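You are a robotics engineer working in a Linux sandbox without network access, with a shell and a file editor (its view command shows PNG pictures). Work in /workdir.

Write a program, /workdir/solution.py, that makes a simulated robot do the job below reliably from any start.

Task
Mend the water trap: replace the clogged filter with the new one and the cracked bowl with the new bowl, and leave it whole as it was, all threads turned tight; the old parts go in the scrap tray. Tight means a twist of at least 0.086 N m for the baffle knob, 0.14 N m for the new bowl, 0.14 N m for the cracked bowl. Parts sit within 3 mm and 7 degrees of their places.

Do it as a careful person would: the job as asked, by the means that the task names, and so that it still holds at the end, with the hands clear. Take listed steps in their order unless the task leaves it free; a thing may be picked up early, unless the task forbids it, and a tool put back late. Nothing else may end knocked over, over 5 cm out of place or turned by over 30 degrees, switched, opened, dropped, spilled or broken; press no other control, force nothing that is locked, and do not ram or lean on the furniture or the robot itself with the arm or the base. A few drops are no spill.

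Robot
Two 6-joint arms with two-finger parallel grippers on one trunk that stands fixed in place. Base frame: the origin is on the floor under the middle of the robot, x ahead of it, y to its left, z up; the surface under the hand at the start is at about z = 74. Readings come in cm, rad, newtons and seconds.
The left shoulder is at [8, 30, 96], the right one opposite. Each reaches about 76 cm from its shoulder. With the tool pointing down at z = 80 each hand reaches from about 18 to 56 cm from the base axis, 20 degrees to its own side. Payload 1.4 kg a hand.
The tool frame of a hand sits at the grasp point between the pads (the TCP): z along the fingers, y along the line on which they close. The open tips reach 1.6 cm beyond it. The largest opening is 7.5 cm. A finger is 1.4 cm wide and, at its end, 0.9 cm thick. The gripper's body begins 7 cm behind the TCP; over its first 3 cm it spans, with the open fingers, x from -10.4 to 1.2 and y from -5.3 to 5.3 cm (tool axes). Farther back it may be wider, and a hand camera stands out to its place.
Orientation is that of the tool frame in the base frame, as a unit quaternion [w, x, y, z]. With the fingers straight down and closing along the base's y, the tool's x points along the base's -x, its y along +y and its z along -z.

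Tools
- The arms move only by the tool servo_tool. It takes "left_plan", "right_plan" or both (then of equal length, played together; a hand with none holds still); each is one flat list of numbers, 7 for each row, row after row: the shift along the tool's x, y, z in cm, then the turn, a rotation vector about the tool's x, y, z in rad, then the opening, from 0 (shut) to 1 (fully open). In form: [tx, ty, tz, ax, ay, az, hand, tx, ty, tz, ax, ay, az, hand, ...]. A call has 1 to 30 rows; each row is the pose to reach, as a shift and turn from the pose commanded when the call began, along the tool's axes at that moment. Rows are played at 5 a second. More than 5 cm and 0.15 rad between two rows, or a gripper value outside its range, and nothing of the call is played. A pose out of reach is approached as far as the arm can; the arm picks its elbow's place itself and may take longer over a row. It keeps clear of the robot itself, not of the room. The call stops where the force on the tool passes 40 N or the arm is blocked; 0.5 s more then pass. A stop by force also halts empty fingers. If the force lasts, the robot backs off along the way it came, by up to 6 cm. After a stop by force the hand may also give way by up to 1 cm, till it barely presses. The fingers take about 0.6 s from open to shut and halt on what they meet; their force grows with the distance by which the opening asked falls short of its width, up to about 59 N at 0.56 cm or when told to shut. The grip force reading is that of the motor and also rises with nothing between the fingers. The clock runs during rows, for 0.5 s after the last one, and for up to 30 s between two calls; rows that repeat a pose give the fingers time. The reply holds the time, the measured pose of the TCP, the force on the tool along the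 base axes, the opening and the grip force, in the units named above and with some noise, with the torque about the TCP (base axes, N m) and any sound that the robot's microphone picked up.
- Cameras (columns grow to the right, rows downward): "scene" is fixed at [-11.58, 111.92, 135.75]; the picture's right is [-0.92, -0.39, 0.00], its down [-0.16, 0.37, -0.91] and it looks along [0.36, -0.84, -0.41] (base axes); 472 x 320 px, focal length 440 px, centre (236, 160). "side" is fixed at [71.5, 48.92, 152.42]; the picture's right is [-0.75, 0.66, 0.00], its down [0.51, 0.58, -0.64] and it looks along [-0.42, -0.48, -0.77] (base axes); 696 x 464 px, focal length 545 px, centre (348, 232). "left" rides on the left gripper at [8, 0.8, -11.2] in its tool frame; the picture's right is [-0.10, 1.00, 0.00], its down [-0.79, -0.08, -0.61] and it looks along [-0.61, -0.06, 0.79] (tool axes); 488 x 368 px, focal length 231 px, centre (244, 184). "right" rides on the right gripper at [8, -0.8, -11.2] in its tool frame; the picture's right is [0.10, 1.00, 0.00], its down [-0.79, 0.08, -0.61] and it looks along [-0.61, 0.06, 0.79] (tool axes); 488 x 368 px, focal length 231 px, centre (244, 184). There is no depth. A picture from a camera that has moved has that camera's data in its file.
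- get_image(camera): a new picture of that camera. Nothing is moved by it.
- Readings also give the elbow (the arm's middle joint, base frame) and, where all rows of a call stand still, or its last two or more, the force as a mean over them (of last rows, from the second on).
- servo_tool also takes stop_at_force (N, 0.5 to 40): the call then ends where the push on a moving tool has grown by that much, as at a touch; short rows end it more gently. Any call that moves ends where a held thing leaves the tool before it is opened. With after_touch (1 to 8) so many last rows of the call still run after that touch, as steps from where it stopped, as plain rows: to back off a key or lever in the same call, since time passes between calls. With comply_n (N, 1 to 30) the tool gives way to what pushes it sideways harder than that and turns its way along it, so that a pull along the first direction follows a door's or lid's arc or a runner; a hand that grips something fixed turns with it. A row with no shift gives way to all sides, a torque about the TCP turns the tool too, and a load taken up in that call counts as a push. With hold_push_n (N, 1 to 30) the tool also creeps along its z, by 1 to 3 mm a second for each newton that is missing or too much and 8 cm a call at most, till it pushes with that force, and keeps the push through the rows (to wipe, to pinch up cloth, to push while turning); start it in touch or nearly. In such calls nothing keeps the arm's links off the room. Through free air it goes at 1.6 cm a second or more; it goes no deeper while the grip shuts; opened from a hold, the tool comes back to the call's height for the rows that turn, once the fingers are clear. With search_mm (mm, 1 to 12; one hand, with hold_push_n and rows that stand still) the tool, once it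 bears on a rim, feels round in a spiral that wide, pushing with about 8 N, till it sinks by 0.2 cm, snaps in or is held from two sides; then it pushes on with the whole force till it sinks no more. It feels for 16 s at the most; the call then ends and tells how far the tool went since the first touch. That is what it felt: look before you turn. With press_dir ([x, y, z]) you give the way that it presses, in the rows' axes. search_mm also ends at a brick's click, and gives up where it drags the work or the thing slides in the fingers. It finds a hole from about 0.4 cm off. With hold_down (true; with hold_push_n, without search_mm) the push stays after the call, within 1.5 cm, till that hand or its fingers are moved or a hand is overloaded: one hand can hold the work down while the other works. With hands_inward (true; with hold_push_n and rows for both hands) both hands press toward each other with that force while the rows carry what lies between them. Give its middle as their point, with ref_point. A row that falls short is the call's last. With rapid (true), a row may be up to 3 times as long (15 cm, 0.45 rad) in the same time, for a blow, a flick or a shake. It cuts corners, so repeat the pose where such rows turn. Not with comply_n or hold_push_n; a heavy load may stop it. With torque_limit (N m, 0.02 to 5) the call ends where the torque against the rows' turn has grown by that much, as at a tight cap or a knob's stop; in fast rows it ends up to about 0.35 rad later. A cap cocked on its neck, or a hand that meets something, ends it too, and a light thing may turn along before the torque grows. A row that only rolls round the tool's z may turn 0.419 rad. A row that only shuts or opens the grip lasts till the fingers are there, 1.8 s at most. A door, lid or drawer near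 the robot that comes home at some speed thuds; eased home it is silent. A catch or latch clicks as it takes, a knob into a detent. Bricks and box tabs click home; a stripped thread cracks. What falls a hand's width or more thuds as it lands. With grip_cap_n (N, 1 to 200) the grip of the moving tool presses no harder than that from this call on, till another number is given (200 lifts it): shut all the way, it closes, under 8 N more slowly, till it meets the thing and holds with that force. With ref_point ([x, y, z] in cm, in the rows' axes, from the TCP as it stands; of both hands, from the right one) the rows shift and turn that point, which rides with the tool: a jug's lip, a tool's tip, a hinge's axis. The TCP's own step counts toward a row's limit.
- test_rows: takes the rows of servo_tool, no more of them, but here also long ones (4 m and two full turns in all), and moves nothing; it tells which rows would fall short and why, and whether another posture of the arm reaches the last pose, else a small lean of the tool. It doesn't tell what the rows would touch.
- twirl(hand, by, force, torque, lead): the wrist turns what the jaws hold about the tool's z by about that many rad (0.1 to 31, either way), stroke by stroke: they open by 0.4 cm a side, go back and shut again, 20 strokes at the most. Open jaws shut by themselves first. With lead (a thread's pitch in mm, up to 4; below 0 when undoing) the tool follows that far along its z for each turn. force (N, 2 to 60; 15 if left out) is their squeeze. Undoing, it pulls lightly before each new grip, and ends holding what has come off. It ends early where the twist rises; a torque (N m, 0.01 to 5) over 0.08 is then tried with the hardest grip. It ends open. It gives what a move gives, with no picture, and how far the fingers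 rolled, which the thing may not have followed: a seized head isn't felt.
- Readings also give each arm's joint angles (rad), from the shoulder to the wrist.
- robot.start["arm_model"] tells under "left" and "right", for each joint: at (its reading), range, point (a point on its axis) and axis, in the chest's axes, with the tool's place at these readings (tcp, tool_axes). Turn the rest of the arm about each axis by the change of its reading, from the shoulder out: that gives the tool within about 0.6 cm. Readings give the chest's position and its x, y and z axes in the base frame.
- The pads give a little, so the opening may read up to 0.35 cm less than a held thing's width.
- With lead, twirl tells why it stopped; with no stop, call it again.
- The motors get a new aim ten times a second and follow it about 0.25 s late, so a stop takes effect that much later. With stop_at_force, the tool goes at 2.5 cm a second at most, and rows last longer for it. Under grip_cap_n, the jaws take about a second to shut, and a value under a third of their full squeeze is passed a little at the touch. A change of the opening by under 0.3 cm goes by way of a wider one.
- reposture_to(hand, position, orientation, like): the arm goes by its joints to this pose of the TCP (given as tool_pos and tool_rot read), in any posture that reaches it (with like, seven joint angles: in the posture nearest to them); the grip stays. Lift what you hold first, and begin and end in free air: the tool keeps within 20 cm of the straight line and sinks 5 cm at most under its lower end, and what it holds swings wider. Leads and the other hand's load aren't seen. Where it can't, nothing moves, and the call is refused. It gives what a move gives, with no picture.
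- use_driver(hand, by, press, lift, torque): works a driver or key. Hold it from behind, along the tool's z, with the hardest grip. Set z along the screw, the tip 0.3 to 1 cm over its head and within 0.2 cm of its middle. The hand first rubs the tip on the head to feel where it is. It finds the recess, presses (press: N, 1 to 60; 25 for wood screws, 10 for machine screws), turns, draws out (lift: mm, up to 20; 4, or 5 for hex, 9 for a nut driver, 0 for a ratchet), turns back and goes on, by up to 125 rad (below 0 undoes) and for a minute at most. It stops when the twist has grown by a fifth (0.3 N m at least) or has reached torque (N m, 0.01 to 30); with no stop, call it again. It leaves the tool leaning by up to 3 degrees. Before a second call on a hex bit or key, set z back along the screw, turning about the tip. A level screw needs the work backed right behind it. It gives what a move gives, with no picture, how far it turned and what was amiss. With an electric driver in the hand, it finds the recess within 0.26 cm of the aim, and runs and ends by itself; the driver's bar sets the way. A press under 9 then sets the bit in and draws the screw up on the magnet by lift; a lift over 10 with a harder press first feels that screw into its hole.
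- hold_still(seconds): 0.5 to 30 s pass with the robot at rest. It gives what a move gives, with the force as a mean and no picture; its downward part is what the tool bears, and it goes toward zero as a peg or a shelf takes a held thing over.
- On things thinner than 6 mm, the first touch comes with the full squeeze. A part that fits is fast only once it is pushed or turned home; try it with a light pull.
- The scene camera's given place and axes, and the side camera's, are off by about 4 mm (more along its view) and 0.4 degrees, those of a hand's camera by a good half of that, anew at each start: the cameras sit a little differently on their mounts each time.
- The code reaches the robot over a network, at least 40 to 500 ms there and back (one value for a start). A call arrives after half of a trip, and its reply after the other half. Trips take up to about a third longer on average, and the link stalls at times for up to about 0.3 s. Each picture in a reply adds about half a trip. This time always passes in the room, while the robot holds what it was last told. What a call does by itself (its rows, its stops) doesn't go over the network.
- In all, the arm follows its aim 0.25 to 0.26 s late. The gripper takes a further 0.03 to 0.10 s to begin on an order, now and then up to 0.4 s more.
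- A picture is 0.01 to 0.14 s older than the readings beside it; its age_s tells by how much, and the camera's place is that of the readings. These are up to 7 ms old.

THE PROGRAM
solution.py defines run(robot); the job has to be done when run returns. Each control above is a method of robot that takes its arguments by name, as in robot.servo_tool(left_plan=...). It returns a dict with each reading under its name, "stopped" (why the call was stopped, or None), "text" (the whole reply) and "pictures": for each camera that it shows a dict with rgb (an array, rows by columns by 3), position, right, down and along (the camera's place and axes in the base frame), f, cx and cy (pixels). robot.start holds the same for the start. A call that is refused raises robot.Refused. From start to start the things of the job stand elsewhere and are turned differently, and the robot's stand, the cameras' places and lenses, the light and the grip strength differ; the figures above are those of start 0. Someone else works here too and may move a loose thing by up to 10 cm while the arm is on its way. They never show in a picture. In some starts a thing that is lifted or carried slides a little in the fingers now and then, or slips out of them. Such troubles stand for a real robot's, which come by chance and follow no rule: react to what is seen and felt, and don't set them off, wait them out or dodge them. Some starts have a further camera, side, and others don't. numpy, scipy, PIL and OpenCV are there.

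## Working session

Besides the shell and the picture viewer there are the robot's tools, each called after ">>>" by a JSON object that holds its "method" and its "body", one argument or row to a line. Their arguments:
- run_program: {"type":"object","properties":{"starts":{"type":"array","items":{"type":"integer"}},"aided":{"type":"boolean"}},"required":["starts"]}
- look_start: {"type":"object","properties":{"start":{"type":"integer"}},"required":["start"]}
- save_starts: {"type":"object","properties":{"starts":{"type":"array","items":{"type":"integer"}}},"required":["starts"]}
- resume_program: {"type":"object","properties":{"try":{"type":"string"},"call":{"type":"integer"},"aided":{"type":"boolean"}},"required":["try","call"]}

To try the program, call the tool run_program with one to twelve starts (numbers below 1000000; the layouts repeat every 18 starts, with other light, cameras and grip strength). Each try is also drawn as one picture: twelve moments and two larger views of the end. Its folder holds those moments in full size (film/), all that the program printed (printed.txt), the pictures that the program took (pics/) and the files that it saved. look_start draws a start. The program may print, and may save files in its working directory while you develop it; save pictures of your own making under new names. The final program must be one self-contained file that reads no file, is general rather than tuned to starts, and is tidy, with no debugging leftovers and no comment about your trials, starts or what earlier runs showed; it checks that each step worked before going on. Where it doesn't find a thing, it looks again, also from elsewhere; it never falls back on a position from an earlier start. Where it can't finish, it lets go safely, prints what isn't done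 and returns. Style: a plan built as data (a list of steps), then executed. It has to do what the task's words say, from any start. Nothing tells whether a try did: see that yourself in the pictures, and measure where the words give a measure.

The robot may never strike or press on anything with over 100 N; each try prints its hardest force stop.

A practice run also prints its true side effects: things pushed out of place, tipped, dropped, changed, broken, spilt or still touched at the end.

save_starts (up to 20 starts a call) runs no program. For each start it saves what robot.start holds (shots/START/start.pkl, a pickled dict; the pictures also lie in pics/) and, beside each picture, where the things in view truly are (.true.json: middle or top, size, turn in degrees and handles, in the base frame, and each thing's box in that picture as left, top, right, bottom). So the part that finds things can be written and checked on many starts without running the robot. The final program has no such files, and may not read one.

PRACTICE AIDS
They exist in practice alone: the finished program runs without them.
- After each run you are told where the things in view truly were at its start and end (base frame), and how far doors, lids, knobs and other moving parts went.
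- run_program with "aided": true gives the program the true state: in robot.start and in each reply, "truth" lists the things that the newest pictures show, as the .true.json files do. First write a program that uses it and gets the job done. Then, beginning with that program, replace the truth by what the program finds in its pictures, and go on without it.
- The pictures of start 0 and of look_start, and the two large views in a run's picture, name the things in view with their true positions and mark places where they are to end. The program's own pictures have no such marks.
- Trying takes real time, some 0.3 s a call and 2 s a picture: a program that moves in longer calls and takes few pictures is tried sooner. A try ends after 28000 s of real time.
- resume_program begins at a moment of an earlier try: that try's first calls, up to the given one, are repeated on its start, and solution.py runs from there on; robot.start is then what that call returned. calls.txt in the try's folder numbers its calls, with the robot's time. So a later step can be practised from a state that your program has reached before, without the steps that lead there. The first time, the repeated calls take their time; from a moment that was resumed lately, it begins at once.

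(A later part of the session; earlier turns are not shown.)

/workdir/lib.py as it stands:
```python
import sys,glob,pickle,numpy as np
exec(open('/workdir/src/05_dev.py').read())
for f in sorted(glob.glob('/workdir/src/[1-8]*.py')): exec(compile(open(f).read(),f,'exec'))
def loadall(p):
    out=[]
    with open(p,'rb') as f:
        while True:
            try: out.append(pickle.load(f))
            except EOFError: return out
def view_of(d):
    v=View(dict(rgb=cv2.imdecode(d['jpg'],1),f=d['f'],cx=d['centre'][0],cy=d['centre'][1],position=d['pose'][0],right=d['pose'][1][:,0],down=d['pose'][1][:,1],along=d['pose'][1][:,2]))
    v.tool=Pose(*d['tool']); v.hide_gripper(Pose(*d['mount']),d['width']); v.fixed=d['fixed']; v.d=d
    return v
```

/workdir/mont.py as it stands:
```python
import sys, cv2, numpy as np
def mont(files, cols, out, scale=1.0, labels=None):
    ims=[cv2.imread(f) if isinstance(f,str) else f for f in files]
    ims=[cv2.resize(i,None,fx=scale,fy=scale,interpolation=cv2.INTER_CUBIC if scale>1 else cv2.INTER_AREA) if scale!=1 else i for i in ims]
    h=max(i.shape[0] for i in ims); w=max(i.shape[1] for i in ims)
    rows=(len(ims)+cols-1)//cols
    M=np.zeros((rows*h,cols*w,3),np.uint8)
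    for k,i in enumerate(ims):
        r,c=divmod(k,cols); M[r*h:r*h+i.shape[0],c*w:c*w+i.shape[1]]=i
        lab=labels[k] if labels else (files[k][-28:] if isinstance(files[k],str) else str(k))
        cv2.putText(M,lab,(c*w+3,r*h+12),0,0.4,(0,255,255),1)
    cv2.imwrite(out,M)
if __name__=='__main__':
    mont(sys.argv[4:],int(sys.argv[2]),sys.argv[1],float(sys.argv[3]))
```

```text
0 ['l 0.0 4.2', 'l0.00', 'l 0.0 4.2', 'l0.00', 'l0.00', 'f:l0.55', 'l:l0.55', 'b:l0.00'] 11s
strokes left (0.0, np.float64(-2.8647717912692396), np.float64(1.3352282087307454))
choose cracked bowl 5.75 ('left', array([-5.11,  1.61,  6.75]), array([ 0.,  0., -1.]), array([ -0.6 , -12.05,   0.4 ]))
strokes left (0.0, np.float64(-2.8647717912692396), np.float64(1.3352282087307454))
choose baffle knob 4.86 ('left', array([-5.11,  1.61,  8.45]), array([ 0.,  0., -1.]), array([-2., 12.,  0.]))
choose clogged filter 6.03 ('left', array([-5.11,  1.61,  6.45]), array([ 0.,  0., -1.]), array([ -7.08, -14.57,   0.4 ]))
choose new filter 3.74 ('left', array([-12.94,  16.67,   2.2 ]), array([-0.26, -0.45, -0.85]), array([-5. ,  1.5,  4.2]))
choose baffle knob 5.07 ('left', array([-1.78, 12.22,  1.93]), array([-0.37, -0.37, -0.85]), array([-5. ,  1.5,  7.2]))
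choose new bowl 5.21 ('left', array([7.17, 7.67, 3.75]), array([ 0.,  0., -1.]), array([-5. ,  1.5,  3.4]))
1 ['l 0.0 4.2', 'l0.00', 'l 0.0 4.2', 'l0.00', 'l0.00', 'f:l0.55', 'l:l0.55', 'b:l0.00'] 11s
strokes right (0.0, np.float64(-1.2253908735744152), np.float64(2.87460912642557))
choose cracked bowl 5.75 ('right', array([-5.11,  1.39,  6.75]), array([ 0.,  0., -1.]), array([ -0.6 , -12.05,   0.4 ]))
strokes right (0.0, np.float64(-1.2253908735744152), np.float64(2.87460912642557))
choose baffle knob 4.15 ('left', array([-5.08,  1.63,  8.45]), array([ 0.,  0., -1.]), array([-5., 12.,  0.]))
choose clogged filter 6.03 ('right', array([-5.11,  1.39,  6.45]), array([ 0.,  0., -1.]), array([ -7.08, -14.57,   0.4 ]))
choose new filter 3.40 ('right', array([-13.32,  -1.59,   2.2 ]), array([-0.14, -0.5 , -0.85]), array([-5. ,  1.5,  4.2]))
choose baffle knob 5.09 ('left', array([-4.69, 12.08,  1.93]), array([-0.5 , -0.14, -0.85]), array([-5. ,  1.5,  7.2]))
choose new bowl 5.17 ('left', array([1.66, 0.54, 3.75]), array([ 0.,  0., -1.]), array([-5. ,  1.5,  3.4]))
2 ['r 0.0 4.1', 'r0.00', 'r 0.0 4.1', 'l0.00', 'r0.00', 'f:r0.55', 'l:l0.55', 'b:l0.00'] 16s
strokes right (0.0, np.float64(-1.4931221227056377), np.float64(2.6068778772943477))
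choose cracked bowl 5.75 ('right', array([-5.13,  1.43,  6.75]), array([ 0.,  0., -1.]), array([ -0.6 , -12.05,   0.4 ]))
strokes right (0.0, np.float64(-1.4931221227056377), np.float64(2.6068778772943477))
choose baffle knob 4.31 ('right', array([-5.13,  1.43,  8.45]), array([ 0.,  0., -1.]), array([-10.,  11.,   0.]))
choose clogged filter 6.08 ('right', array([-5.13,  1.43,  6.45]), array([ 0.,  0., -1.]), array([ -7.08, -14.57,   0.4 ]))
choose new filter 4.31 ('right', array([-7.77, 19.36,  2.2 ]), array([ 0.45, -0.26, -0.85]), array([-5. ,  1.5,  4.2]))
choose baffle knob 5.06 ('left', array([-10.16,  10.73,   1.93]), array([ 0.26,  0.45, -0.85]), array([-5. ,  1.5,  7.2]))
choose new bowl 4.97 ('left', array([4.16, 9.7 , 3.67]), array([ 0.26, -0.15, -0.96]), array([-5. ,  1.5,  3.4]))
3 ['r 0.0 4.1', 'r0.00', 'r 0.0 4.1', 'r0.00', 'r0.00', 'f:r0.55', 'l:l0.55', 'b:l-0.30'] 21s
strokes left (0.0, np.float64(-2.6475220262794705), np.float64(1.452477973720515))
choose cracked bowl 5.66 ('left', array([-5.13,  1.58,  6.75]), array([ 0.,  0., -1.]), array([7.24, 9.56, 0.4 ]))
strokes left (0.0, np.float64(-2.6475220262794705), np.float64(1.452477973720515))
choose baffle knob 4.87 ('left', array([-5.13,  1.58,  8.45]), array([ 0.,  0., -1.]), array([-5., 12.,  0.]))
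choose clogged filter 5.92 ('left', array([-5.13,  1.58,  6.45]), array([ 0.,  0., -1.]), array([6.34, 3.15, 0.4 ]))
choose new filter 4.42 ('right', array([-2.44, -8.27,  2.2 ]), array([-0.26,  0.45, -0.85]), array([-5. ,  1.5,  4.2]))
choose baffle knob 4.74 ('left', array([-5.14, 12.04,  1.85]), array([ 0.,  0., -1.]), array([-5. ,  1.5,  7.2]))
choose new bowl 5.16 ('left', array([ 0.06, 23.46,  2.75]), array([ 0.,  0., -1.]), array([-5. ,  1.5,  3.4]))
4 ['l 0.0 4.1', 'l0.00', 'l 0.0 4.1', 'l0.00', 'l0.00', 'f:r0.55', 'l:l0.00', 'b:l0.00'] 11s
strokes left (0.0, np.float64(-2.542211266839567), np.float64(1.5577887331604185))
choose cracked bowl 5.75 ('left', array([-5.13,  1.58,  6.75]), array([ 0.,  0., -1.]), array([ -8.4 , -13.95,   0.4 ]))
strokes left (0.0, np.float64(-2.542211266839567), np.float64(1.5577887331604185))
choose baffle knob 4.67 ('left', array([-5.13,  1.58,  8.45]), array([ 0.,  0., -1.]), array([-1., 14.,  0.]))
choose clogged filter 6.05 ('left', array([-5.13,  1.58,  6.45]), array([ 0.,  0., -1.]), array([ -1.92, -13.  ,   0.4 ]))
choose new filter 4.50 ('left', array([-5.34, 23.97,  1.2 ]), array([-0.26, -0.45, -0.85]), array([-5. ,  1.5,  4.2]))
choose baffle knob 5.07 ('left', array([-0.84, 14.27,  1.93]), array([-0.26, -0.45, -0.85]), array([-5. ,  1.5,  7.2]))
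choose new bowl 5.22 ('left', array([-9.23, 11.03,  3.75]), array([ 0.,  0., -1.]), array([-5. ,  1.5,  3.4]))
5 ['l 0.0 4.1', 'l0.00', 'l 0.0 4.1', 'l0.00', 'l0.00', 'f:l0.55', 'l:l0.55', 'b:l0.00'] 10s
strokes left (-0.1, np.float64(-2.6249649199080225), np.float64(1.3750350800919633))
choose cracked bowl 5.41 ('right', array([-5.28,  1.22,  6.67]), array([ 0.21,  0.21, -0.96]), array([ -0.6 , -12.05,   0.4 ]))
strokes left (-0.1, np.float64(-2.6249649199080225), np.float64(1.3750350800919633))
choose baffle knob 4.51 ('left', array([-5.08,  1.37,  8.45]), array([ 0.,  0., -1.]), array([-10.,  14.,   0.]))
choose clogged filter 5.86 ('right', array([-4.87,  1.43,  6.45]), array([ 0.,  0., -1.]), array([ -7.08, -14.57,   0.4 ]))
choose new filter 4.25 ('right', array([-12.17,   3.36,   2.2 ]), array([ 0.45, -0.26, -0.85]), array([-5. ,  1.5,  4.2]))
choose baffle knob 4.98 ('left', array([-9.78, 14.22,  1.93]), array([-0.37, -0.37, -0.85]), array([-5. ,  1.5,  7.2]))
choose new bowl 2.84 ('left', array([-13.57,  26.19,   1.74]), array([ 0.63, -0.2 , -0.75]), array([-5. ,  1.5,  3.4]))
6 ['l -0.1 4.0', 'r-0.30', 'l -0.1 4.0', 'l0.00', 'r0.00', 'f:r0.55', 'l:l0.55', 'b:l-0.72'] 22s
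strokes right (0.0, np.float64(-1.4923379756311288), np.float64(2.6076620243688566))
choose cracked bowl 5.75 ('right', array([-5.13,  1.43,  6.75]), array([ 0.,  0., -1.]), array([ -0.6 , -12.05,   0.4 ]))
strokes right (0.0, np.float64(-1.4923379756311288), np.float64(2.6076620243688566))
choose baffle knob 4.34 ('right', array([-5.13,  1.43,  8.45]), array([ 0.,  0., -1.]), array([-10.,  11.,   0.]))
choose clogged filter 6.08 ('right', array([-5.13,  1.43,  6.45]), array([ 0.,  0., -1.]), array([ -7.08, -14.57,   0.4 ]))
choose new filter 4.25 ('left', array([ 4.88, 15.81,  2.2 ]), array([-0.14, -0.5 , -0.85]), array([-5. ,  1.5,  4.2]))
choose baffle knob 5.06 ('left', array([-10.16,  10.73,   1.93]), array([ 0.26,  0.45, -0.85]), array([-5. ,  1.5,  7.2]))
choose new bowl 4.97 ('left', array([-3.04, 16.9 ,  3.67]), array([ 0.26, -0.15, -0.96]), array([-5. ,  1.5,  3.4]))
7 ['r 0.0 4.1', 'r0.00', 'r 0.0 4.1', 'r0.00', 'r0.00', 'f:l0.55', 'l:l0.55', 'b:l-0.30'] 30s
strokes left (0.0, np.float64(-2.660030626605385), np.float64(1.5399693733946003))
choose cracked bowl 5.75 ('left', array([-5.13,  1.58,  6.75]), array([ 0.,  0., -1.]), array([ -0.6 , -12.05,   0.4 ]))
strokes left (0.0, np.float64(-2.660030626605385), np.float64(1.5399693733946003))
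choose baffle knob 4.68 ('left', array([-5.13,  1.58,  8.45]), array([ 0.,  0., -1.]), array([-7., 12.,  0.]))
choose clogged filter 6.08 ('left', array([-5.13,  1.58,  6.45]), array([ 0.,  0., -1.]), array([ -7.08, -14.57,   0.4 ]))
choose new filter 4.52 ('left', array([-0.08, 14.62,  2.2 ]), array([-0.37, -0.37, -0.85]), array([-5. ,  1.5,  4.2]))
choose baffle knob 5.14 ('left', array([-6.69, 12.08,  1.93]), array([-0.5 , -0.14, -0.85]), array([-5. ,  1.5,  7.2]))
choose new bowl 5.29 ('left', array([2.16, 4.44, 3.75]), array([ 0.,  0., -1.]), array([-5. ,  1.5,  3.4]))
8 ['l 0.0 4.2', 'l0.00', 'l 0.0 4.2', 'l0.00', 'l0.00', 'f:l0.55', 'l:l0.55', 'b:l0.00'] 11s
strokes right (0.0, np.float64(-1.2254106880355349), np.float64(2.8745893119644506))
choose cracked bowl 5.75 ('right', array([-5.11,  1.39,  6.75]), array([ 0.,  0., -1.]), array([ -0.6 , -12.05,   0.4 ]))
strokes right (0.0, np.float64(-1.2254106880355349), np.float64(2.8745893119644506))
choose baffle knob 4.15 ('left', array([-5.08,  1.63,  8.45]), array([ 0.,  0., -1.]), array([-5., 12.,  0.]))
choose clogged filter 6.03 ('right', array([-5.11,  1.39,  6.45]), array([ 0.,  0., -1.]), array([ -7.08, -14.57,   0.4 ]))
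choose new filter 4.48 ('left', array([ 5.56, 11.77,  2.2 ]), array([-0.26, -0.45, -0.85]), array([-5. ,  1.5,  4.2]))
choose baffle knob 5.09 ('left', array([-4.69, 12.08,  1.93]), array([-0.5 , -0.14, -0.85]), array([-5. ,  1.5,  7.2]))
choose new bowl 5.21 ('right', array([3.19, 0.49, 3.75]), array([ 0.,  0., -1.]), array([-5. ,  1.5,  3.4]))
9 ['r 0.0 4.1', 'r0.00', 'r 0.0 4.1', 'l0.00', 'r0.00', 'f:l0.55', 'l:l0.55', 'b:r0.00'] 24s
strokes right (0.0, np.float64(-1.5518421696060505), np.float64(2.5481578303939347))
choose cracked bowl 5.68 ('right', array([-5.14,  1.54,  6.75]), array([ 0.,  0., -1.]), array([ -0.6 , -12.05,   0.4 ]))
strokes right (0.0, np.float64(-1.5518421696060505), np.float64(2.5481578303939347))
choose baffle knob 3.90 ('right', array([-5.08,  1.37,  8.45]), array([ 0.,  0., -1.]), array([-10.,  11.,   0.]))
choose clogged filter 6.08 ('right', array([-5.13,  1.43,  6.45]), array([ 0.,  0., -1.]), array([ -7.08, -14.57,   0.4 ]))
choose new filter 4.17 ('left', array([ 2.18, 18.61,  2.2 ]), array([-0.14, -0.5 , -0.85]), array([-5. ,  1.5,  4.2]))
choose baffle knob 4.94 ('right', array([-10.22,  11.22,   1.93]), array([ 0.37, -0.37, -0.85]), array([-5. ,  1.5,  7.2]))
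choose new bowl 4.75 ('left', array([ 5.5 , 10.99,  3.55]), array([ 0.45, -0.26, -0.85]), array([-5. ,  1.5,  3.4]))
10 ['r 0.0 4.1', 'r0.00', 'r 0.0 4.1', 'r0.00', 'r0.00', 'f:l0.55', 'l:r0.55', 'b:l-0.55'] 23s
strokes left (0.0, np.float64(-2.864992832710911), np.float64(1.3350071672890742))
choose cracked bowl 5.75 ('left', array([-5.11,  1.61,  6.75]), array([ 0.,  0., -1.]), array([ -0.6 , -12.05,   0.4 ]))
strokes left (0.0, np.float64(-2.864992832710911), np.float64(1.3350071672890742))
choose baffle knob 4.87 ('left', array([-5.11,  1.61,  8.45]), array([ 0.,  0., -1.]), array([ 0., 11.,  0.]))
choose clogged filter 6.03 ('left', array([-5.11,  1.61,  6.45]), array([ 0.,  0., -1.]), array([ -7.08, -14.57,   0.4 ]))
choose new filter 4.48 ('left', array([5.76, 5.07, 2.2 ]), array([-0.26, -0.45, -0.85]), array([-5. ,  1.5,  4.2]))
choose baffle knob 5.10 ('left', array([ 0.27, 11.16,  1.93]), array([-0.45, -0.26, -0.85]), array([-5. ,  1.5,  7.2]))
choose new bowl 5.12 ('left', array([-5.41, 19.29,  3.75]), array([ 0.,  0., -1.]), array([-5. ,  1.5,  3.4]))
11 ['l 0.0 4.2', 'l0.00', 'l 0.0 4.2', 'l0.00', 'l0.00', 'f:l0.55', 'l:l0.55', 'b:l0.00'] 11s
strokes right (0.0, np.float64(-1.3183288908129724), np.float64(2.781671109187013))
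choose cracked bowl 5.75 ('right', array([-5.11,  1.39,  6.75]), array([ 0.,  0., -1.]), array([ -0.6 , -12.05,   0.4 ]))
strokes right (0.0, np.float64(-1.3183288908129724), np.float64(2.781671109187013))
choose baffle knob 4.23 ('right', array([-5.11,  1.39,  8.45]), array([ 0.,  0., -1.]), array([-10.,  11.,   0.]))
choose clogged filter 6.08 ('right', array([-5.11,  1.39,  6.45]), array([ 0.,  0., -1.]), array([ -7.08, -14.57,   0.4 ]))
choose new filter 4.46 ('left', array([ 5.36, 12.07,  2.2 ]), array([-0.26, -0.45, -0.85]), array([-5. ,  1.5,  4.2]))
choose baffle knob 4.67 ('left', array([-10.  ,  11.15,   1.85]), array([ 0.,  0., -1.]), array([-5. ,  1.5,  7.2]))
choose new bowl 5.25 ('left', array([-4.95, 17.7 ,  3.75]), array([ 0.,  0., -1.]), array([-5. ,  1.5,  3.4]))
12 ['r 0.0 4.1', 'r0.00', 'r 0.0 4.1', 'r0.00', 'r0.00', 'f:l0.55', 'l:l0.00', 'b:l0.00'] 18s
strokes left (0.0, np.float64(-2.7224631361737193), np.float64(1.3775368638262662))
choose cracked bowl 5.74 ('left', array([-5.11,  1.61,  6.75]), array([ 0.,  0., -1.]), array([ -8.4 , -13.95,   0.4 ]))
strokes left (0.0, np.float64(-2.7224631361737193), np.float64(1.3775368638262662))
choose baffle knob 4.87 ('left', array([-5.11,  1.61,  8.45]), array([ 0.,  0., -1.]), array([-5., 12.,  0.]))
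choose clogged filter 6.07 ('left', array([-5.11,  1.61,  6.45]), array([ 0.,  0., -1.]), array([ -1.92, -13.  ,   0.4 ]))
choose new filter 4.01 ('left', array([-12.34,   3.44,   2.25]), array([ 0.,  0., -1.]), array([-5. ,  1.5,  4.2]))
choose baffle knob 5.10 ('left', array([-4.73, 12.16,  1.93]), array([-0.45, -0.26, -0.85]), array([-5. ,  1.5,  7.2]))
choose new bowl 4.79 ('left', array([-13.64,  24.36,   2.75]), array([ 0.,  0., -1.]), array([-5. ,  1.5,  3.4]))
13 ['l 0.0 4.1', 'l0.00', 'l 0.0 4.1', 'l0.00', 'l0.00', 'f:l0.00', 'l:l0.55', 'b:l0.00'] 9s
strokes left (0.0, np.float64(-2.8645867491595336), np.float64(1.3354132508404513))
choose cracked bowl 5.75 ('left', array([-5.11,  1.61,  6.75]), array([ 0.,  0., -1.]), array([ -0.6 , -12.05,   0.4 ]))
strokes left (0.0, np.float64(-2.8645867491595336), np.float64(1.3354132508404513))
choose baffle knob 4.87 ('left', array([-5.11,  1.61,  8.45]), array([ 0.,  0., -1.]), array([ 0., 11.,  0.]))
choose clogged filter 6.03 ('left', array([-5.11,  1.61,  6.45]), array([ 0.,  0., -1.]), array([ -7.08, -14.57,   0.4 ]))
choose new filter 3.67 ('left', array([-13.74,  22.87,   1.2 ]), array([-0.26, -0.45, -0.85]), array([-5. ,  1.5,  4.2]))
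choose baffle knob 5.10 ('left', array([ 0.27, 11.16,  1.93]), array([-0.45, -0.26, -0.85]), array([-5. ,  1.5,  7.2]))
choose new bowl 5.09 ('left', array([-6.88, 17.87,  3.75]), array([ 0.,  0., -1.]), array([-5. ,  1.5,  3.4]))
14 ['l 0.0 4.2', 'l0.00', 'l 0.0 4.2', 'l0.00', 'l0.00', 'f:l0.55', 'l:l0.55', 'b:l0.00'] 11s
strokes right (0.0, np.float64(-1.3793369478486954), np.float64(2.8206630521512897))
choose cracked bowl 5.75 ('right', array([-5.11,  1.39,  6.75]), array([ 0.,  0., -1.]), array([ -0.6 , -12.05,   0.4 ]))
strokes right (0.0, np.float64(-1.3793369478486954), np.float64(2.8206630521512897))
choose baffle knob 4.61 ('right', array([-5.11,  1.39,  8.45]), array([ 0.,  0., -1.]), array([-9., 12.,  0.]))
choose clogged filter 6.03 ('right', array([-5.11,  1.39,  6.45]), array([ 0.,  0., -1.]), array([ -7.08, -14.57,   0.4 ]))
choose new filter 4.45 ('left', array([4.56, 3.07, 2.2 ]), array([-0.26, -0.45, -0.85]), array([-5. ,  1.5,  4.2]))
choose baffle knob 4.54 ('right', array([-9.  , 11.85,  1.85]), array([ 0.,  0., -1.]), array([-5. ,  1.5,  7.2]))
choose new bowl 5.11 ('left', array([-0.83, 19.62,  3.75]), array([ 0.,  0., -1.]), array([-5. ,  1.5,  3.4]))
15 ['r 0.0 4.2', 'r0.00', 'r 0.0 4.2', 'r0.00', 'r0.00', 'f:l0.55', 'l:r0.00', 'b:l0.00'] 26s
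strokes left (0.0, np.float64(-2.722729435460072), np.float64(1.3772705645399133))
choose cracked bowl 5.74 ('left', array([-5.11,  1.61,  6.75]), array([ 0.,  0., -1.]), array([ -8.4 , -13.95,   0.4 ]))
strokes left (0.0, np.float64(-2.722729435460072), np.float64(1.3772705645399133))
choose baffle knob 4.87 ('left', array([-5.11,  1.61,  8.45]), array([ 0.,  0., -1.]), array([-5., 12.,  0.]))
choose clogged filter 6.06 ('left', array([-5.11,  1.61,  6.45]), array([ 0.,  0., -1.]), array([ -1.92, -13.  ,   0.4 ]))
choose new filter 3.58 ('left', array([-17.44,   9.97,   1.2 ]), array([-0.26, -0.45, -0.85]), array([-5. ,  1.5,  4.2]))
choose baffle knob 5.10 ('left', array([-4.73, 12.16,  1.93]), array([-0.45, -0.26, -0.85]), array([-5. ,  1.5,  7.2]))
choose new bowl 5.13 ('left', array([-14.1 ,   0.75,   3.75]), array([ 0.,  0., -1.]), array([-5. ,  1.5,  3.4]))
16 ['l 0.0 4.1', 'l0.00', 'l 0.0 4.1', 'l0.00', 'l0.00', 'f:l0.55', 'l:l0.55', 'b:l0.00'] 11s
strokes right (0.0, np.float64(-1.394740723090689), np.float64(2.7052592769092962))
choose cracked bowl 5.74 ('right', array([-5.11,  1.39,  6.75]), array([ 0.,  0., -1.]), array([ -0.6 , -12.05,   0.4 ]))
strokes right (0.0, np.float64(-1.394740723090689), np.float64(2.7052592769092962))
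choose baffle knob 3.93 ('right', array([-5.11,  1.39,  8.45]), array([ 0.,  0., -1.]), array([-10.,  11.,   0.]))
choose clogged filter 6.07 ('right', array([-5.11,  1.39,  6.45]), array([ 0.,  0., -1.]), array([ -7.08, -14.57,   0.4 ]))
choose new filter 4.21 ('right', array([7.43, 6.36, 2.2 ]), array([ 0.45, -0.26, -0.85]), array([-5. ,  1.5,  4.2]))
choose baffle knob 5.05 ('left', array([-10.16,  10.73,   1.93]), array([ 0.26,  0.45, -0.85]), array([-5. ,  1.5,  7.2]))
choose new bowl 5.12 ('left', array([-6.44, 19.16,  3.75]), array([ 0.,  0., -1.]), array([-5. ,  1.5,  3.4]))
17 ['r 0.0 4.1', 'r0.00', 'r 0.0 4.1', 'r0.00', 'r0.00', 'f:r0.55', 'l:l0.55', 'b:l0.00'] 24s
```

>>> {"method": "run_program", "body": {
  "starts": [8,12],
  "aided": true
}}

```text
start 8: the program ran to its end; ended at 612 s after 235 calls; force stops 0; side effects: none; picture: runs/020_start8/film.png
truly, at the start (base frame, cm): new filter middle [40.2, 24.4, 76.2], turned 71.0 degrees; new bowl middle [42.8, 14.4, 78.6], turned 171.0 degrees; cracked bowl middle [35.5, 11.5, 81.6], turned -90.0 degrees; scrap tray top [36.0, -3.0, 75.4], turned -90.0 degrees; scrap tray middle [36.0, -3.0, 76.2], turned -90.0 degrees; water trap head middle [35.0, 11.5, 78.7], turned -90.0 degrees; repair board middle [40.5, 10.0, 75.0], turned -90.0 degrees; trap leaflet middle [71.8, 9.1, 87.3], turned -90.0 degrees
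truly, at the end (base frame, cm): swirl vane middle [35.4, 11.4, 78.6], turned -89.0 degrees; new filter middle [35.4, 11.4, 80.4], turned 68.0 degrees; baffle knob middle [35.4, 11.5, 82.9], turned 140.0 degrees; new bowl middle [42.7, 14.4, 78.6], turned 171.0 degrees; clogged filter middle [33.5, -4.8, 76.6], turned -86.0 degrees; cracked bowl middle [40.4, -1.0, 79.0], turned -159.0 degrees; scrap tray top [35.9, -3.4, 75.4], turned -90.0 degrees; water trap head middle [35.0, 11.4, 78.7], turned -90.0 degrees; repair board middle [40.4, 10.0, 75.0], turned -90.0 degrees; scrap tray middle [35.9, -3.4, 76.2], turned -90.0 degrees; trap leaflet middle [71.8, 9.1, 87.3], turned -90.0 degrees
surprise 4 [ 0.05 -0.05 -0.1 ] [ 0.03 -0.03 -0.06]
   TRUE new filter [-0.3 14.4  0. ] 0 71.0
fix left pw 0.76 n 1667 surprise 5 [0.02 0.02 0.02] [ 0.03 -0.01  0.06]
   gripped new filter 1.8 [-0.09  0.05 -0.06]
   TRUE new filter [-0.2 14.4  0. ] 1 68.0
travel left [-4.91  1.61 10.9 ] lift 2 short 0.00
fix left pw 0.72 n 1031 surprise 6 [0.05 0.08 0.03] [ 0.14 -0.31 -0.08]
   held err [0.04 0.01 0.04] 1 1.8
fix left pw 0.64 n 1035 surprise 1 [-0.01 -0.04 -0.03] [ 0.02 -0.02  0.02]
     miss [0.11 0.02] above 0.37
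     miss [0.06 0.  ] above 0.37
     miss [-0.05  0.03] above 0.34
     miss [-0.06  0.03] above 0.33
     miss [-0.07  0.03] above 0.33
     miss [-0.05  0.03] above 0.34
fix left pw 0.60 n 1036 surprise 4 [-0.03 -0.    0.03] [ 0.09  0.07 -0.04]
     miss [0.02 0.01] above 0.34
fix left pw 0.68 n 1088 surprise 3 [0.02 0.04 0.03] [0.05 0.01 0.04]
     dipped [-0.23  0.02 -0.51]
fix left pw 0.73 n 1096 surprise 17 [-0.09 -0.    0.12] [-0.05  0.22 -0.01]
     down [-0.12 -0.1   6.57]
fix left pw 0.59 n 806 surprise 5 [ 0.01 -0.02 -0.12] [ 0.07 -0.09 -0.12]
   TRUE new filter [-5.   1.4  4.2] 0 68.0
===== 7 ('mount', 'baffle knob')
SAVED 7 at call 210 t=570 cpu 43
choose baffle knob 5.92 ('left', array([-6.69, 11.98,  1.93]), array([-0.5 , -0.14, -0.85]), array([-5. ,  1.5,  7.2]))
travel left [-6.69 11.98  5.93] lift 2 short 0.00
fix left pw 0.78 n 522 surprise 1 [ 0.06 -0.01 -0.04] [-0.08  0.02 -0.12]
   TRUE baffle knob [-7.  11.9  0. ] 0 96.0
fix left pw 0.70 n 423 surprise 2 [-0.    0.02 -0.05] [ 0.09 -0.07 -0.03]
   TRUE baffle knob [-7.  11.9  0. ] 0 96.0
fix left pw 0.66 n 421 surprise 4 [-0.02  0.01  0.02] [0.01 0.1  0.04]
   gripped baffle knob 2.5 [-0.35 -0.06 -0.13]
   TRUE baffle knob [-7.  11.9  0. ] 1 95.0
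travel left [-5.05  1.51 13.21] lift 2 short 0.00
fix left pw 0.70 n 819 surprise 5 [0.04 0.05 0.01] [ 0.19 -0.28 -0.05]
   held err [-0.05  0.01  0.03] 1 2.5
fix left pw 0.67 n 1017 surprise 5 [ 0.   -0.06 -0.09] [ 0.08 -0.   -0.1 ]
     miss [-0.05 -0.01] above 0.26
fix left pw 0.73 n 1035 surprise 1 [-0.01 -0.   -0.  ] [ 0.02 -0.01 -0.01]
     miss [-0.05 -0.01] above 0.25
     miss [-0.07 -0.02] above 0.27
     miss [ 0.05 -0.02] above 0.30
     miss [ 0.04 -0.03] above 0.31
fix left pw 0.74 n 1020 surprise 12 [0.06 0.   0.1 ] [-0.02 -0.1   0.09]
     dipped [-0.09 -0.01 -0.07]
fix left pw 0.70 n 730 surprise 2 [-0.05  0.01 -0.04] [ 0.08  0.06 -0.03]
   TRUE baffle knob [-5.   1.5  7.2] 0 140.0
SAVED 8 at call 235 t=611 cpu 46

start 12: the program crashed; ended at 680 s after 274 calls; force stops 0; side effects: none; picture: runs/020_start12/film.png
truly, at the start (base frame, cm): new filter middle [45.7, 6.8, 76.2], turned 124.0 degrees; new bowl middle [35.7, 12.7, 78.6], turned 142.0 degrees; cracked bowl middle [35.5, -3.5, 81.6], turned -90.0 degrees; scrap tray top [36.0, -18.0, 75.4], turned -90.0 degrees; scrap tray middle [36.0, -18.0, 76.2], turned -90.0 degrees; water trap head middle [35.0, -3.5, 78.7], turned -90.0 degrees; repair board middle [40.5, -5.0, 75.0], turned -90.0 degrees; trap leaflet middle [70.0, -5.3, 87.3], turned -95.0 degrees
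truly, at the end (base frame, cm): swirl vane middle [35.6, -3.5, 78.6], turned -91.0 degrees; new filter middle [35.6, -3.6, 80.4], turned 125.0 degrees; baffle knob middle [30.5, 5.9, 75.7], turned -3.0 degrees; new bowl middle [35.7, 12.7, 78.6], turned 142.0 degrees; clogged filter middle [34.0, -16.6, 76.6], turned -105.0 degrees; cracked bowl middle [41.1, -18.6, 79.0], turned 141.0 degrees; scrap tray top [36.0, -18.0, 75.4], turned -90.0 degrees; water trap head middle [35.1, -3.5, 78.7], turned -90.0 degrees; repair board middle [40.5, -5.0, 75.0], turned -90.0 degrees; scrap tray middle [36.0, -18.0, 76.2], turned -90.0 degrees; trap leaflet middle [70.0, -5.3, 87.3], turned -95.0 degrees
-10.   10.9   0. ] 0 -3.0
choose baffle knob 5.37 ('left', array([-10.  ,  11.05,   1.85]), array([ 0.,  0., -1.]), array([-5. ,  1.5,  7.2]))
travel left [-10.    11.05   5.85] lift 1 short 0.00
fix left pw 0.83 n 1174 surprise 3 [-0.01  0.    0.05] [ 0.   -0.01 -0.16]
   TRUE baffle knob [-10.   10.9   0. ] 0 -3.0
fix left pw 0.82 n 1134 surprise 1 [ 0.01 -0.03 -0.03] [-0.01  0.02  0.06]
   TRUE baffle knob [-10.   10.9   0. ] 0 -3.0
choose baffle knob 5.37 ('left', array([-10.  ,  11.05,   1.85]), array([ 0.,  0., -1.]), array([-5. ,  1.5,  7.2]))
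travel left [-10.    11.05   5.85] lift 1 short 0.00
fix left pw 0.83 n 1155 surprise 3 [ 0.03 -0.03  0.06] [-0.1  -0.04 -0.11]
   TRUE baffle knob [-10.   10.9   0. ] 0 -3.0
fix left pw 0.82 n 1122 surprise 3 [ 0.01  0.05 -0.06] [-0.    0.01  0.14]
   TRUE baffle knob [-10.   10.9   0. ] 0 -3.0
choose baffle knob 5.37 ('left', array([-10.  ,  11.05,   1.85]), array([ 0.,  0., -1.]), array([-5. ,  1.5,  7.2]))
travel left [-10.    11.05   5.85] lift 1 short 0.00
fix left pw 0.80 n 1135 surprise 2 [ 0.04 -0.04  0.04] [-0.09 -0.02 -0.08]
   TRUE baffle knob [-10.   10.9   0. ] 0 -3.0
fix left pw 0.81 n 1150 surprise 1 [-0.01  0.   -0.03] [-0.   -0.04  0.07]
   TRUE baffle knob [-10.   10.9   0. ] 0 -3.0
choose baffle knob 5.37 ('left', array([-10.  ,  11.05,   1.85]), array([ 0.,  0., -1.]), array([-5. ,  1.5,  7.2]))
travel left [-10.    11.05   5.85] lift 1 short 0.00
fix left pw 0.82 n 1173 surprise 3 [-0.   -0.05  0.05] [-0.11  0.01 -0.13]
   TRUE baffle knob [-10.   10.9   0. ] 0 -3.0
fix left pw 0.84 n 1155 surprise 3 [ 0.03  0.01 -0.04] [-0.03  0.01  0.13]
   TRUE baffle knob [-10.   10.9   0. ] 0 -3.0
Traceback (most recent call last):
  File "solution.py", line 1362, in run
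    getattr(job, STEPS[k][0])(*STEPS[k][1:])
    ~~~~~~~~~~~~~~~~~~~~~~~~~^^^^^^^^^^^^^^^
  File "solution.py", line 1263, in mount
    self.fetch(part, lambda part: [(along(at_height(bench.trap, kind.loose)), 0.0)], 0.0 if kind is BOWL else 0.55)
    ~~~~~~~~~~^^^^^^^^^^^^^^^^^^^^^^^^^^^^^^^^^^^^^^^^^^^^^^^^^^^^^^^^^^^^^^^^^^^^^^^^^^^^^^^^^^^^^^^^^^^^^^^^^^^^^
  File "solution.py", line 1190, in fetch
    raise Trouble(f"the {part.name} could not be picked up")
<run_path>.Trouble: the baffle knob could not be picked up
```

```bash
cd /workdir; grep -v '^fix\|TRUE' runs/020_start12/printed.txt | cut -c1-150 | head -75; cat > t6.py <<'E'
from lib import *
D=loadall('runs/020_start12/views.pkl')
for d in D[-4:]: print(d['n'],d['tool'][0],d['q'])
C=loadall('runs/020_start12/calls.pkl')
for n,name,k,r in C[-6:]: print(n,len(k['left_plan'])//7,r['left_tool_pos'],r['left_ft_force'],r['left_ft_torque'],np.round(k['left_plan'][-7:],2))
E
python3 t6.py; ls -la --time-style=full-iso runs/020_start*/state_0.pkl runs/020_start*/printed.txt;  ls runs/020_start8/pics | wc -l
```

```text
===== 0 ('look_round',)
SAVED 0 at call 0 t=0 cpu 1
travel left [-21.  42.  23.] lift 1 short 0.00
travel right [-14.  -6.  19.] lift 1 short 0.00
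travel right [-1. -9. 17.] lift 1 short 0.00
anchor [-1.98 -3.97  0.  ] [2998.49 3049.48 3307.25]
travel right [  0.98 -23.03  17.  ] lift 1 short 0.00
travel right [-12.02 -23.03  20.  ] lift 1 short 0.00
anchor [0. 0. 0.] [3214.67 3256.99 3518.12]
travel right [-19.02 -38.03  23.  ] lift 1 short 0.00
travel left [-12.02   9.97  19.  ] lift 1 short 0.00
travel left [ 0.98 12.97 17.  ] lift 1 short 0.00
no fix left pw 0.76
anchor [0. 0. 0.] [1826.29 1878.02 1923.16]
travel left [ 0.98 30.97 17.  ] lift 1 short 0.00
travel left [-12.02  30.97  20.  ] lift 1 short 0.00
anchor [0. 0. 0.] [2167.8  2200.61 2348.07]
===== 1 ('unscrew', 'cracked bowl')
SAVED 1 at call 18 t=50 cpu 6
strokes left (0.0, np.float64(-2.8105113468252862), np.float64(1.2894886531746992))
travel left [-5.11  1.6  12.75] lift 1 short 0.00
no fix left pw 0.77
no fix left pw 0.90
   stroke w 4.06 [ 0.26 -0.57  0.35] lag 20 [-0.15, 0.06, -0.09]
   stroke w 4.00 [0.14 0.13 0.2 ] lag 25 [0.12, 0.05, -0.13]
   stroke w 4.02 [0.1  0.15 0.2 ] lag 22 [0.17, 0.09, -0.04]
   stroke w 4.03 [0.1  0.17 0.07] lag 13 [0.08, -0.02, -0.04]
===== 2 ('scrap', 'cracked bowl')
SAVED 2 at call 52 t=159 cpu 13
choose cracked bowl 5.76 ('left', array([-5.4 ,  1.9 ,  6.95]), array([ 0.37, -0.37, -0.85]), array([ -0.6, -13. ,   0.4]))
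travel left [-5.4   1.9  12.95] lift 2 short 0.00
choose cracked bowl 5.86 ('left', array([-5.4 ,  1.9 ,  6.95]), array([ 0.37, -0.37, -0.85]), array([ -0.6 , -13.95,   0.4 ]))
travel left [-5.4   1.9  12.95] lift 1 short 0.00
   gripped cracked bowl 4.07 [ 0.08  0.04 -0.33]
travel left [ -0.81 -13.8    9.7 ] lift 1 short 0.00
   held err [0.02 0.06 0.08] 0 4.07
===== 3 ('unscrew', 'baffle knob')
SAVED 3 at call 77 t=218 cpu 29
strokes left (0.0, np.float64(-2.7769759097464117), np.float64(1.273024090253574))
travel left [-5.11  1.6  12.45] lift 2 short 0.00
   stroke w 2.45 [-0.06  0.05  0.05] lag 23 [0.09, 0.02, -0.05]
   stroke w 2.53 [-0.04  0.09  0.01] lag 21 [0.07, 0.07, -0.06]
   stroke w 2.46 [0.01 0.07 0.02] lag 19 [0.06, 0.07, -0.06]
   stroke w 2.46 [-0.01  0.08  0.05] lag 19 [0.09, 0.03, -0.09]
   stroke w 2.49 [ 0.01  0.07 -0.  ] lag 22 [0.05, 0.06, -0.06]
   stroke w 2.51 [ 0.    0.11 -0.01] lag 27 [0.07, 0.0, -0.06]
   stroke w 2.44 [-0.06  0.16  0.01] lag 18 [0.14, 0.11, -0.08]
   stroke w 2.54 [-0.04  0.1  -0.06] lag 25 [0.06, 0.0, -0.06]
   stroke w 2.52 [-0.03  0.1  -0.03] lag 22 [0.03, 0.05, -0.05]
   stroke w 2.43 [ 0.09 -0.04 -0.07] lag 24 [0.02, -0.06, -0.02]
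===== 4 ('set_aside', 'baffle knob')
SAVED 4 at call 153 t=466 cpu 42
choose baffle knob 5.05 ('left', array([-5.13,  1.58,  9.05]), array([ 0.,  0., -1.]), array([-10.,  11.,   0.]))
travel left [-5.13  1.58 13.05] lift 1 short 0.00
   gripped baffle knob 2.53 [ 0.03 -0.17  0.05]
travel left [-9.93 11.07  5.9 ] lift 2 short 0.00
   held err [ 0.01 -0.03 -0.01] 1 2.53
===== 5 ('scrap', 'clogged filter')
SAVED 5 at call 171 t=500 cpu 45
choose clogged filter 6.41 ('left', array([-5.28,  1.78,  6.37]), array([ 0.21, -0.21, -0.96]), array([ -7.08, -11.43,   0.4 ]))
travel left [-5.28  1.78 10.87] lift 1 short 0.00
   gripped clogged filter 1.79 [ 0.18  0.05 -0.12]
travel left [ -7.19 -11.18   7.  ] lift 2 short 0.00
   held err [-0.01  0.06  0.04] 0 1.79
===== 6 ('mount', 'new filter')
SAVED 6 at call 187 t=532 cpu 51
choose new filter 5.06 ('left', array([ 5.36, 12.07,  2.2 ]), array([-0.26, -0.45, -0.85]), array([-5. ,  1.5,  4.2]))
travel left [ 5.36 12.07  6.7 ] lift 2 short 0.00
   gripped new filter 1.81 [ 0.16  0.08 -0.04]
travel left [-4.81  1.82 10.79] lift 2 short 0.00
   held err [-0.03 -0.06  0.01] 1 1.81
     miss [-0.16  0.01] above 0.43
     miss [-0.13  0.04] above 0.46
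     miss [ 0.04 -0.01] above 0.49
     miss [ 0.03 -0.05] above 0.45
262 [-9.97 10.96  5.78] [ 0.87  0.57  1.79  0.77  1.55 -0.81]
266 [-10.07  11.05   2.7 ] [ 0.87  0.64  1.82  0.68  1.55 -0.81]
269 [-9.89 10.9   5.81] [ 0.87  0.57  1.79  0.77  1.55 -0.81]
273 [-10.01  11.     2.64] [ 0.87  0.64  1.82  0.67  1.55 -0.8 ]
267 7 [30.83, 5.34, 81.86] [-1.0, -0.1, -3.5] [-0.01, -0.04, 0.07] [-0.11  0.76 -5.31 -0.02 -0.02  0.01  0.63]
268 4 [30.84, 5.09, 81.0] [0.6, -0.3, 1.5] [0.04, 0.01, -0.04] [ 0.64 -1.26  3.09  0.03  0.03 -0.02  0.63]
270 4 [30.74, 5.1, 79.7] [1.0, -0.2, 1.6] [0.05, 0.04, -0.05] [ 0.06 -0.05  1.31  0.    0.   -0.    0.63]
271 6 [30.65, 5.09, 77.77] [-1.9, 2.9, 10.8] [-1.27, -0.7, -0.22] [-0.08 -0.09  2.81 -0.    0.    0.    0.63]
272 1 [30.74, 5.17, 77.86] [-1.2, 1.0, 2.6] [-0.59, -0.34, -0.08] [-0.48  0.69 -1.91 -0.02 -0.02  0.01  0.63]
274 7 [30.88, 5.32, 81.79] [-0.7, -0.8, -2.5] [-0.04, -0.04, 0.03] [-0.16  0.75 -5.3  -0.02 -0.02  0.01  0.63]
-rw-r--r-- 1 agent agent 13652 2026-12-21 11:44:18.158199778 +0000 runs/020_start12/printed.txt
-rw-r--r-- 1 agent agent 27038 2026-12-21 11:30:52.462172010 +0000 runs/020_start12/state_0.pkl
-rw-r--r-- 1 agent agent 10124 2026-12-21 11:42:31.503239652 +0000 runs/020_start8/printed.txt
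-rw-r--r-- 1 agent agent 27040 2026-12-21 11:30:52.362172007 +0000 runs/020_start8/state_0.pkl
128
```

```bash
cd /workdir; grep -n 'fix\|anchor\|=====' runs/020_start12/printed.txt | cut -c1-150 | head -32; ls runs/020_start12/film; python3 mont.py view/a.png 2 1.5 $(ls runs/020_start12/film/* | tail -3) $(ls runs/020_start12/pics/*left.png | tail -1)
```

```text
1:===== 0 ('look_round',)
5:fix right pw 0.73 n 211 surprise 4 [ 0.91 -0.    0.62] [-4.68  1.74  1.28]
7:fix right pw 0.77 n 828 surprise 41 [ 0.13 -0.07 -0.7 ] [ 0.64 -0.61  0.03]
8:anchor [-1.98 -3.97  0.  ] [2998.49 3049.48 3307.25]
10:fix right pw 0.65 n 346 surprise 28 [-0.28  0.22 -0.59] [ 1.05 -0.71 -0.01]
12:fix right pw 0.84 n 404 surprise 15 [-0.18  0.18 -0.48] [ 0.11 -0.66 -0.05]
13:anchor [0. 0. 0.] [3214.67 3256.99 3518.12]
16:fix left pw 0.79 n 191 surprise 4 [0.98 0.48 0.39] [3.12 1.53 5.64]
18:fix left pw 0.75 n 940 surprise 173 [-0.12  0.51 -0.34] [-1.81 -2.58  0.04]
19:fix left pw 0.76 n 940 surprise 173 [-0.12  0.51 -0.34] [-1.81 -2.58  0.04]
20:no fix left pw 0.76
21:anchor [0. 0. 0.] [1826.29 1878.02 1923.16]
23:fix left pw 0.61 n 185 surprise 122 [-1.41 -1.08 -0.42] [-1.33 -2.9   0.06]
24:fix left pw 0.68 n 292 surprise 91 [ 0.55 -1.08 -0.43] [-1.34 -2.93  0.08]
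26:fix left pw 0.82 n 406 surprise 34 [-0.15 -0.02  0.32] [-0.5  -1.9   0.28]
27:anchor [0. 0. 0.] [2167.8  2200.61 2348.07]
31:===== 1 ('unscrew', 'cracked bowl')
35:fix left pw 0.76 n 1162 surprise 146 [-0.7   0.77 -0.07] [-1.63 -1.11 -0.04]
36:fix left pw 0.77 n 1162 surprise 146 [-0.7   0.77 -0.07] [-1.63 -1.11 -0.04]
37:no fix left pw 0.77
39:fix left pw 0.89 n 1153 surprise 124 [-0.72  0.69 -0.18] [-1.59 -1.05  0.03]
40:fix left pw 0.90 n 1153 surprise 124 [-0.72  0.69 -0.18] [-1.59 -1.05  0.03]
41:no fix left pw 0.90
43:fix left pw 0.75 n 897 surprise 112 [-0.64  0.69 -0.2 ] [-1.17 -2.71  0.07]
45:fix left pw 0.85 n 964 surprise 21 [-0.2   0.27 -0.2 ] [-0.34 -0.55 -0.05]
47:fix left pw 0.81 n 933 surprise 10 [-0.09  0.19 -0.11] [-0.18 -0.36 -0.04]
49:fix left pw 0.84 n 946 surprise 6 [-0.1   0.13 -0.11] [-0.14 -0.21 -0.02]
50:===== 2 ('scrap', 'cracked bowl')
54:fix left pw 0.85 n 498 surprise 66 [0.24 0.08 0.6 ] [-1.86 -0.72  0.59]
56:fix left pw 0.95 n 771 surprise 37 [ 0.18 -0.19 -0.31] [-0.3  -0.06  0.37]
60:fix left pw 0.88 n 507 surprise 36 [0.04 0.4  0.3 ] [-0.21 -0.05  0.16]
62:fix left pw 0.92 n 769 surprise 20 [ 0.06 -0.2  -0.15] [-0.35 -0.09  0.3 ]
00_0s.png
01_29s.png
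02_46s.png
03_90s.png
04_138s.png
05_189s.png
06_225s.png
07_290s.png
08_373s.png
09_472s.png
10_555s.png
11_680s.png
```

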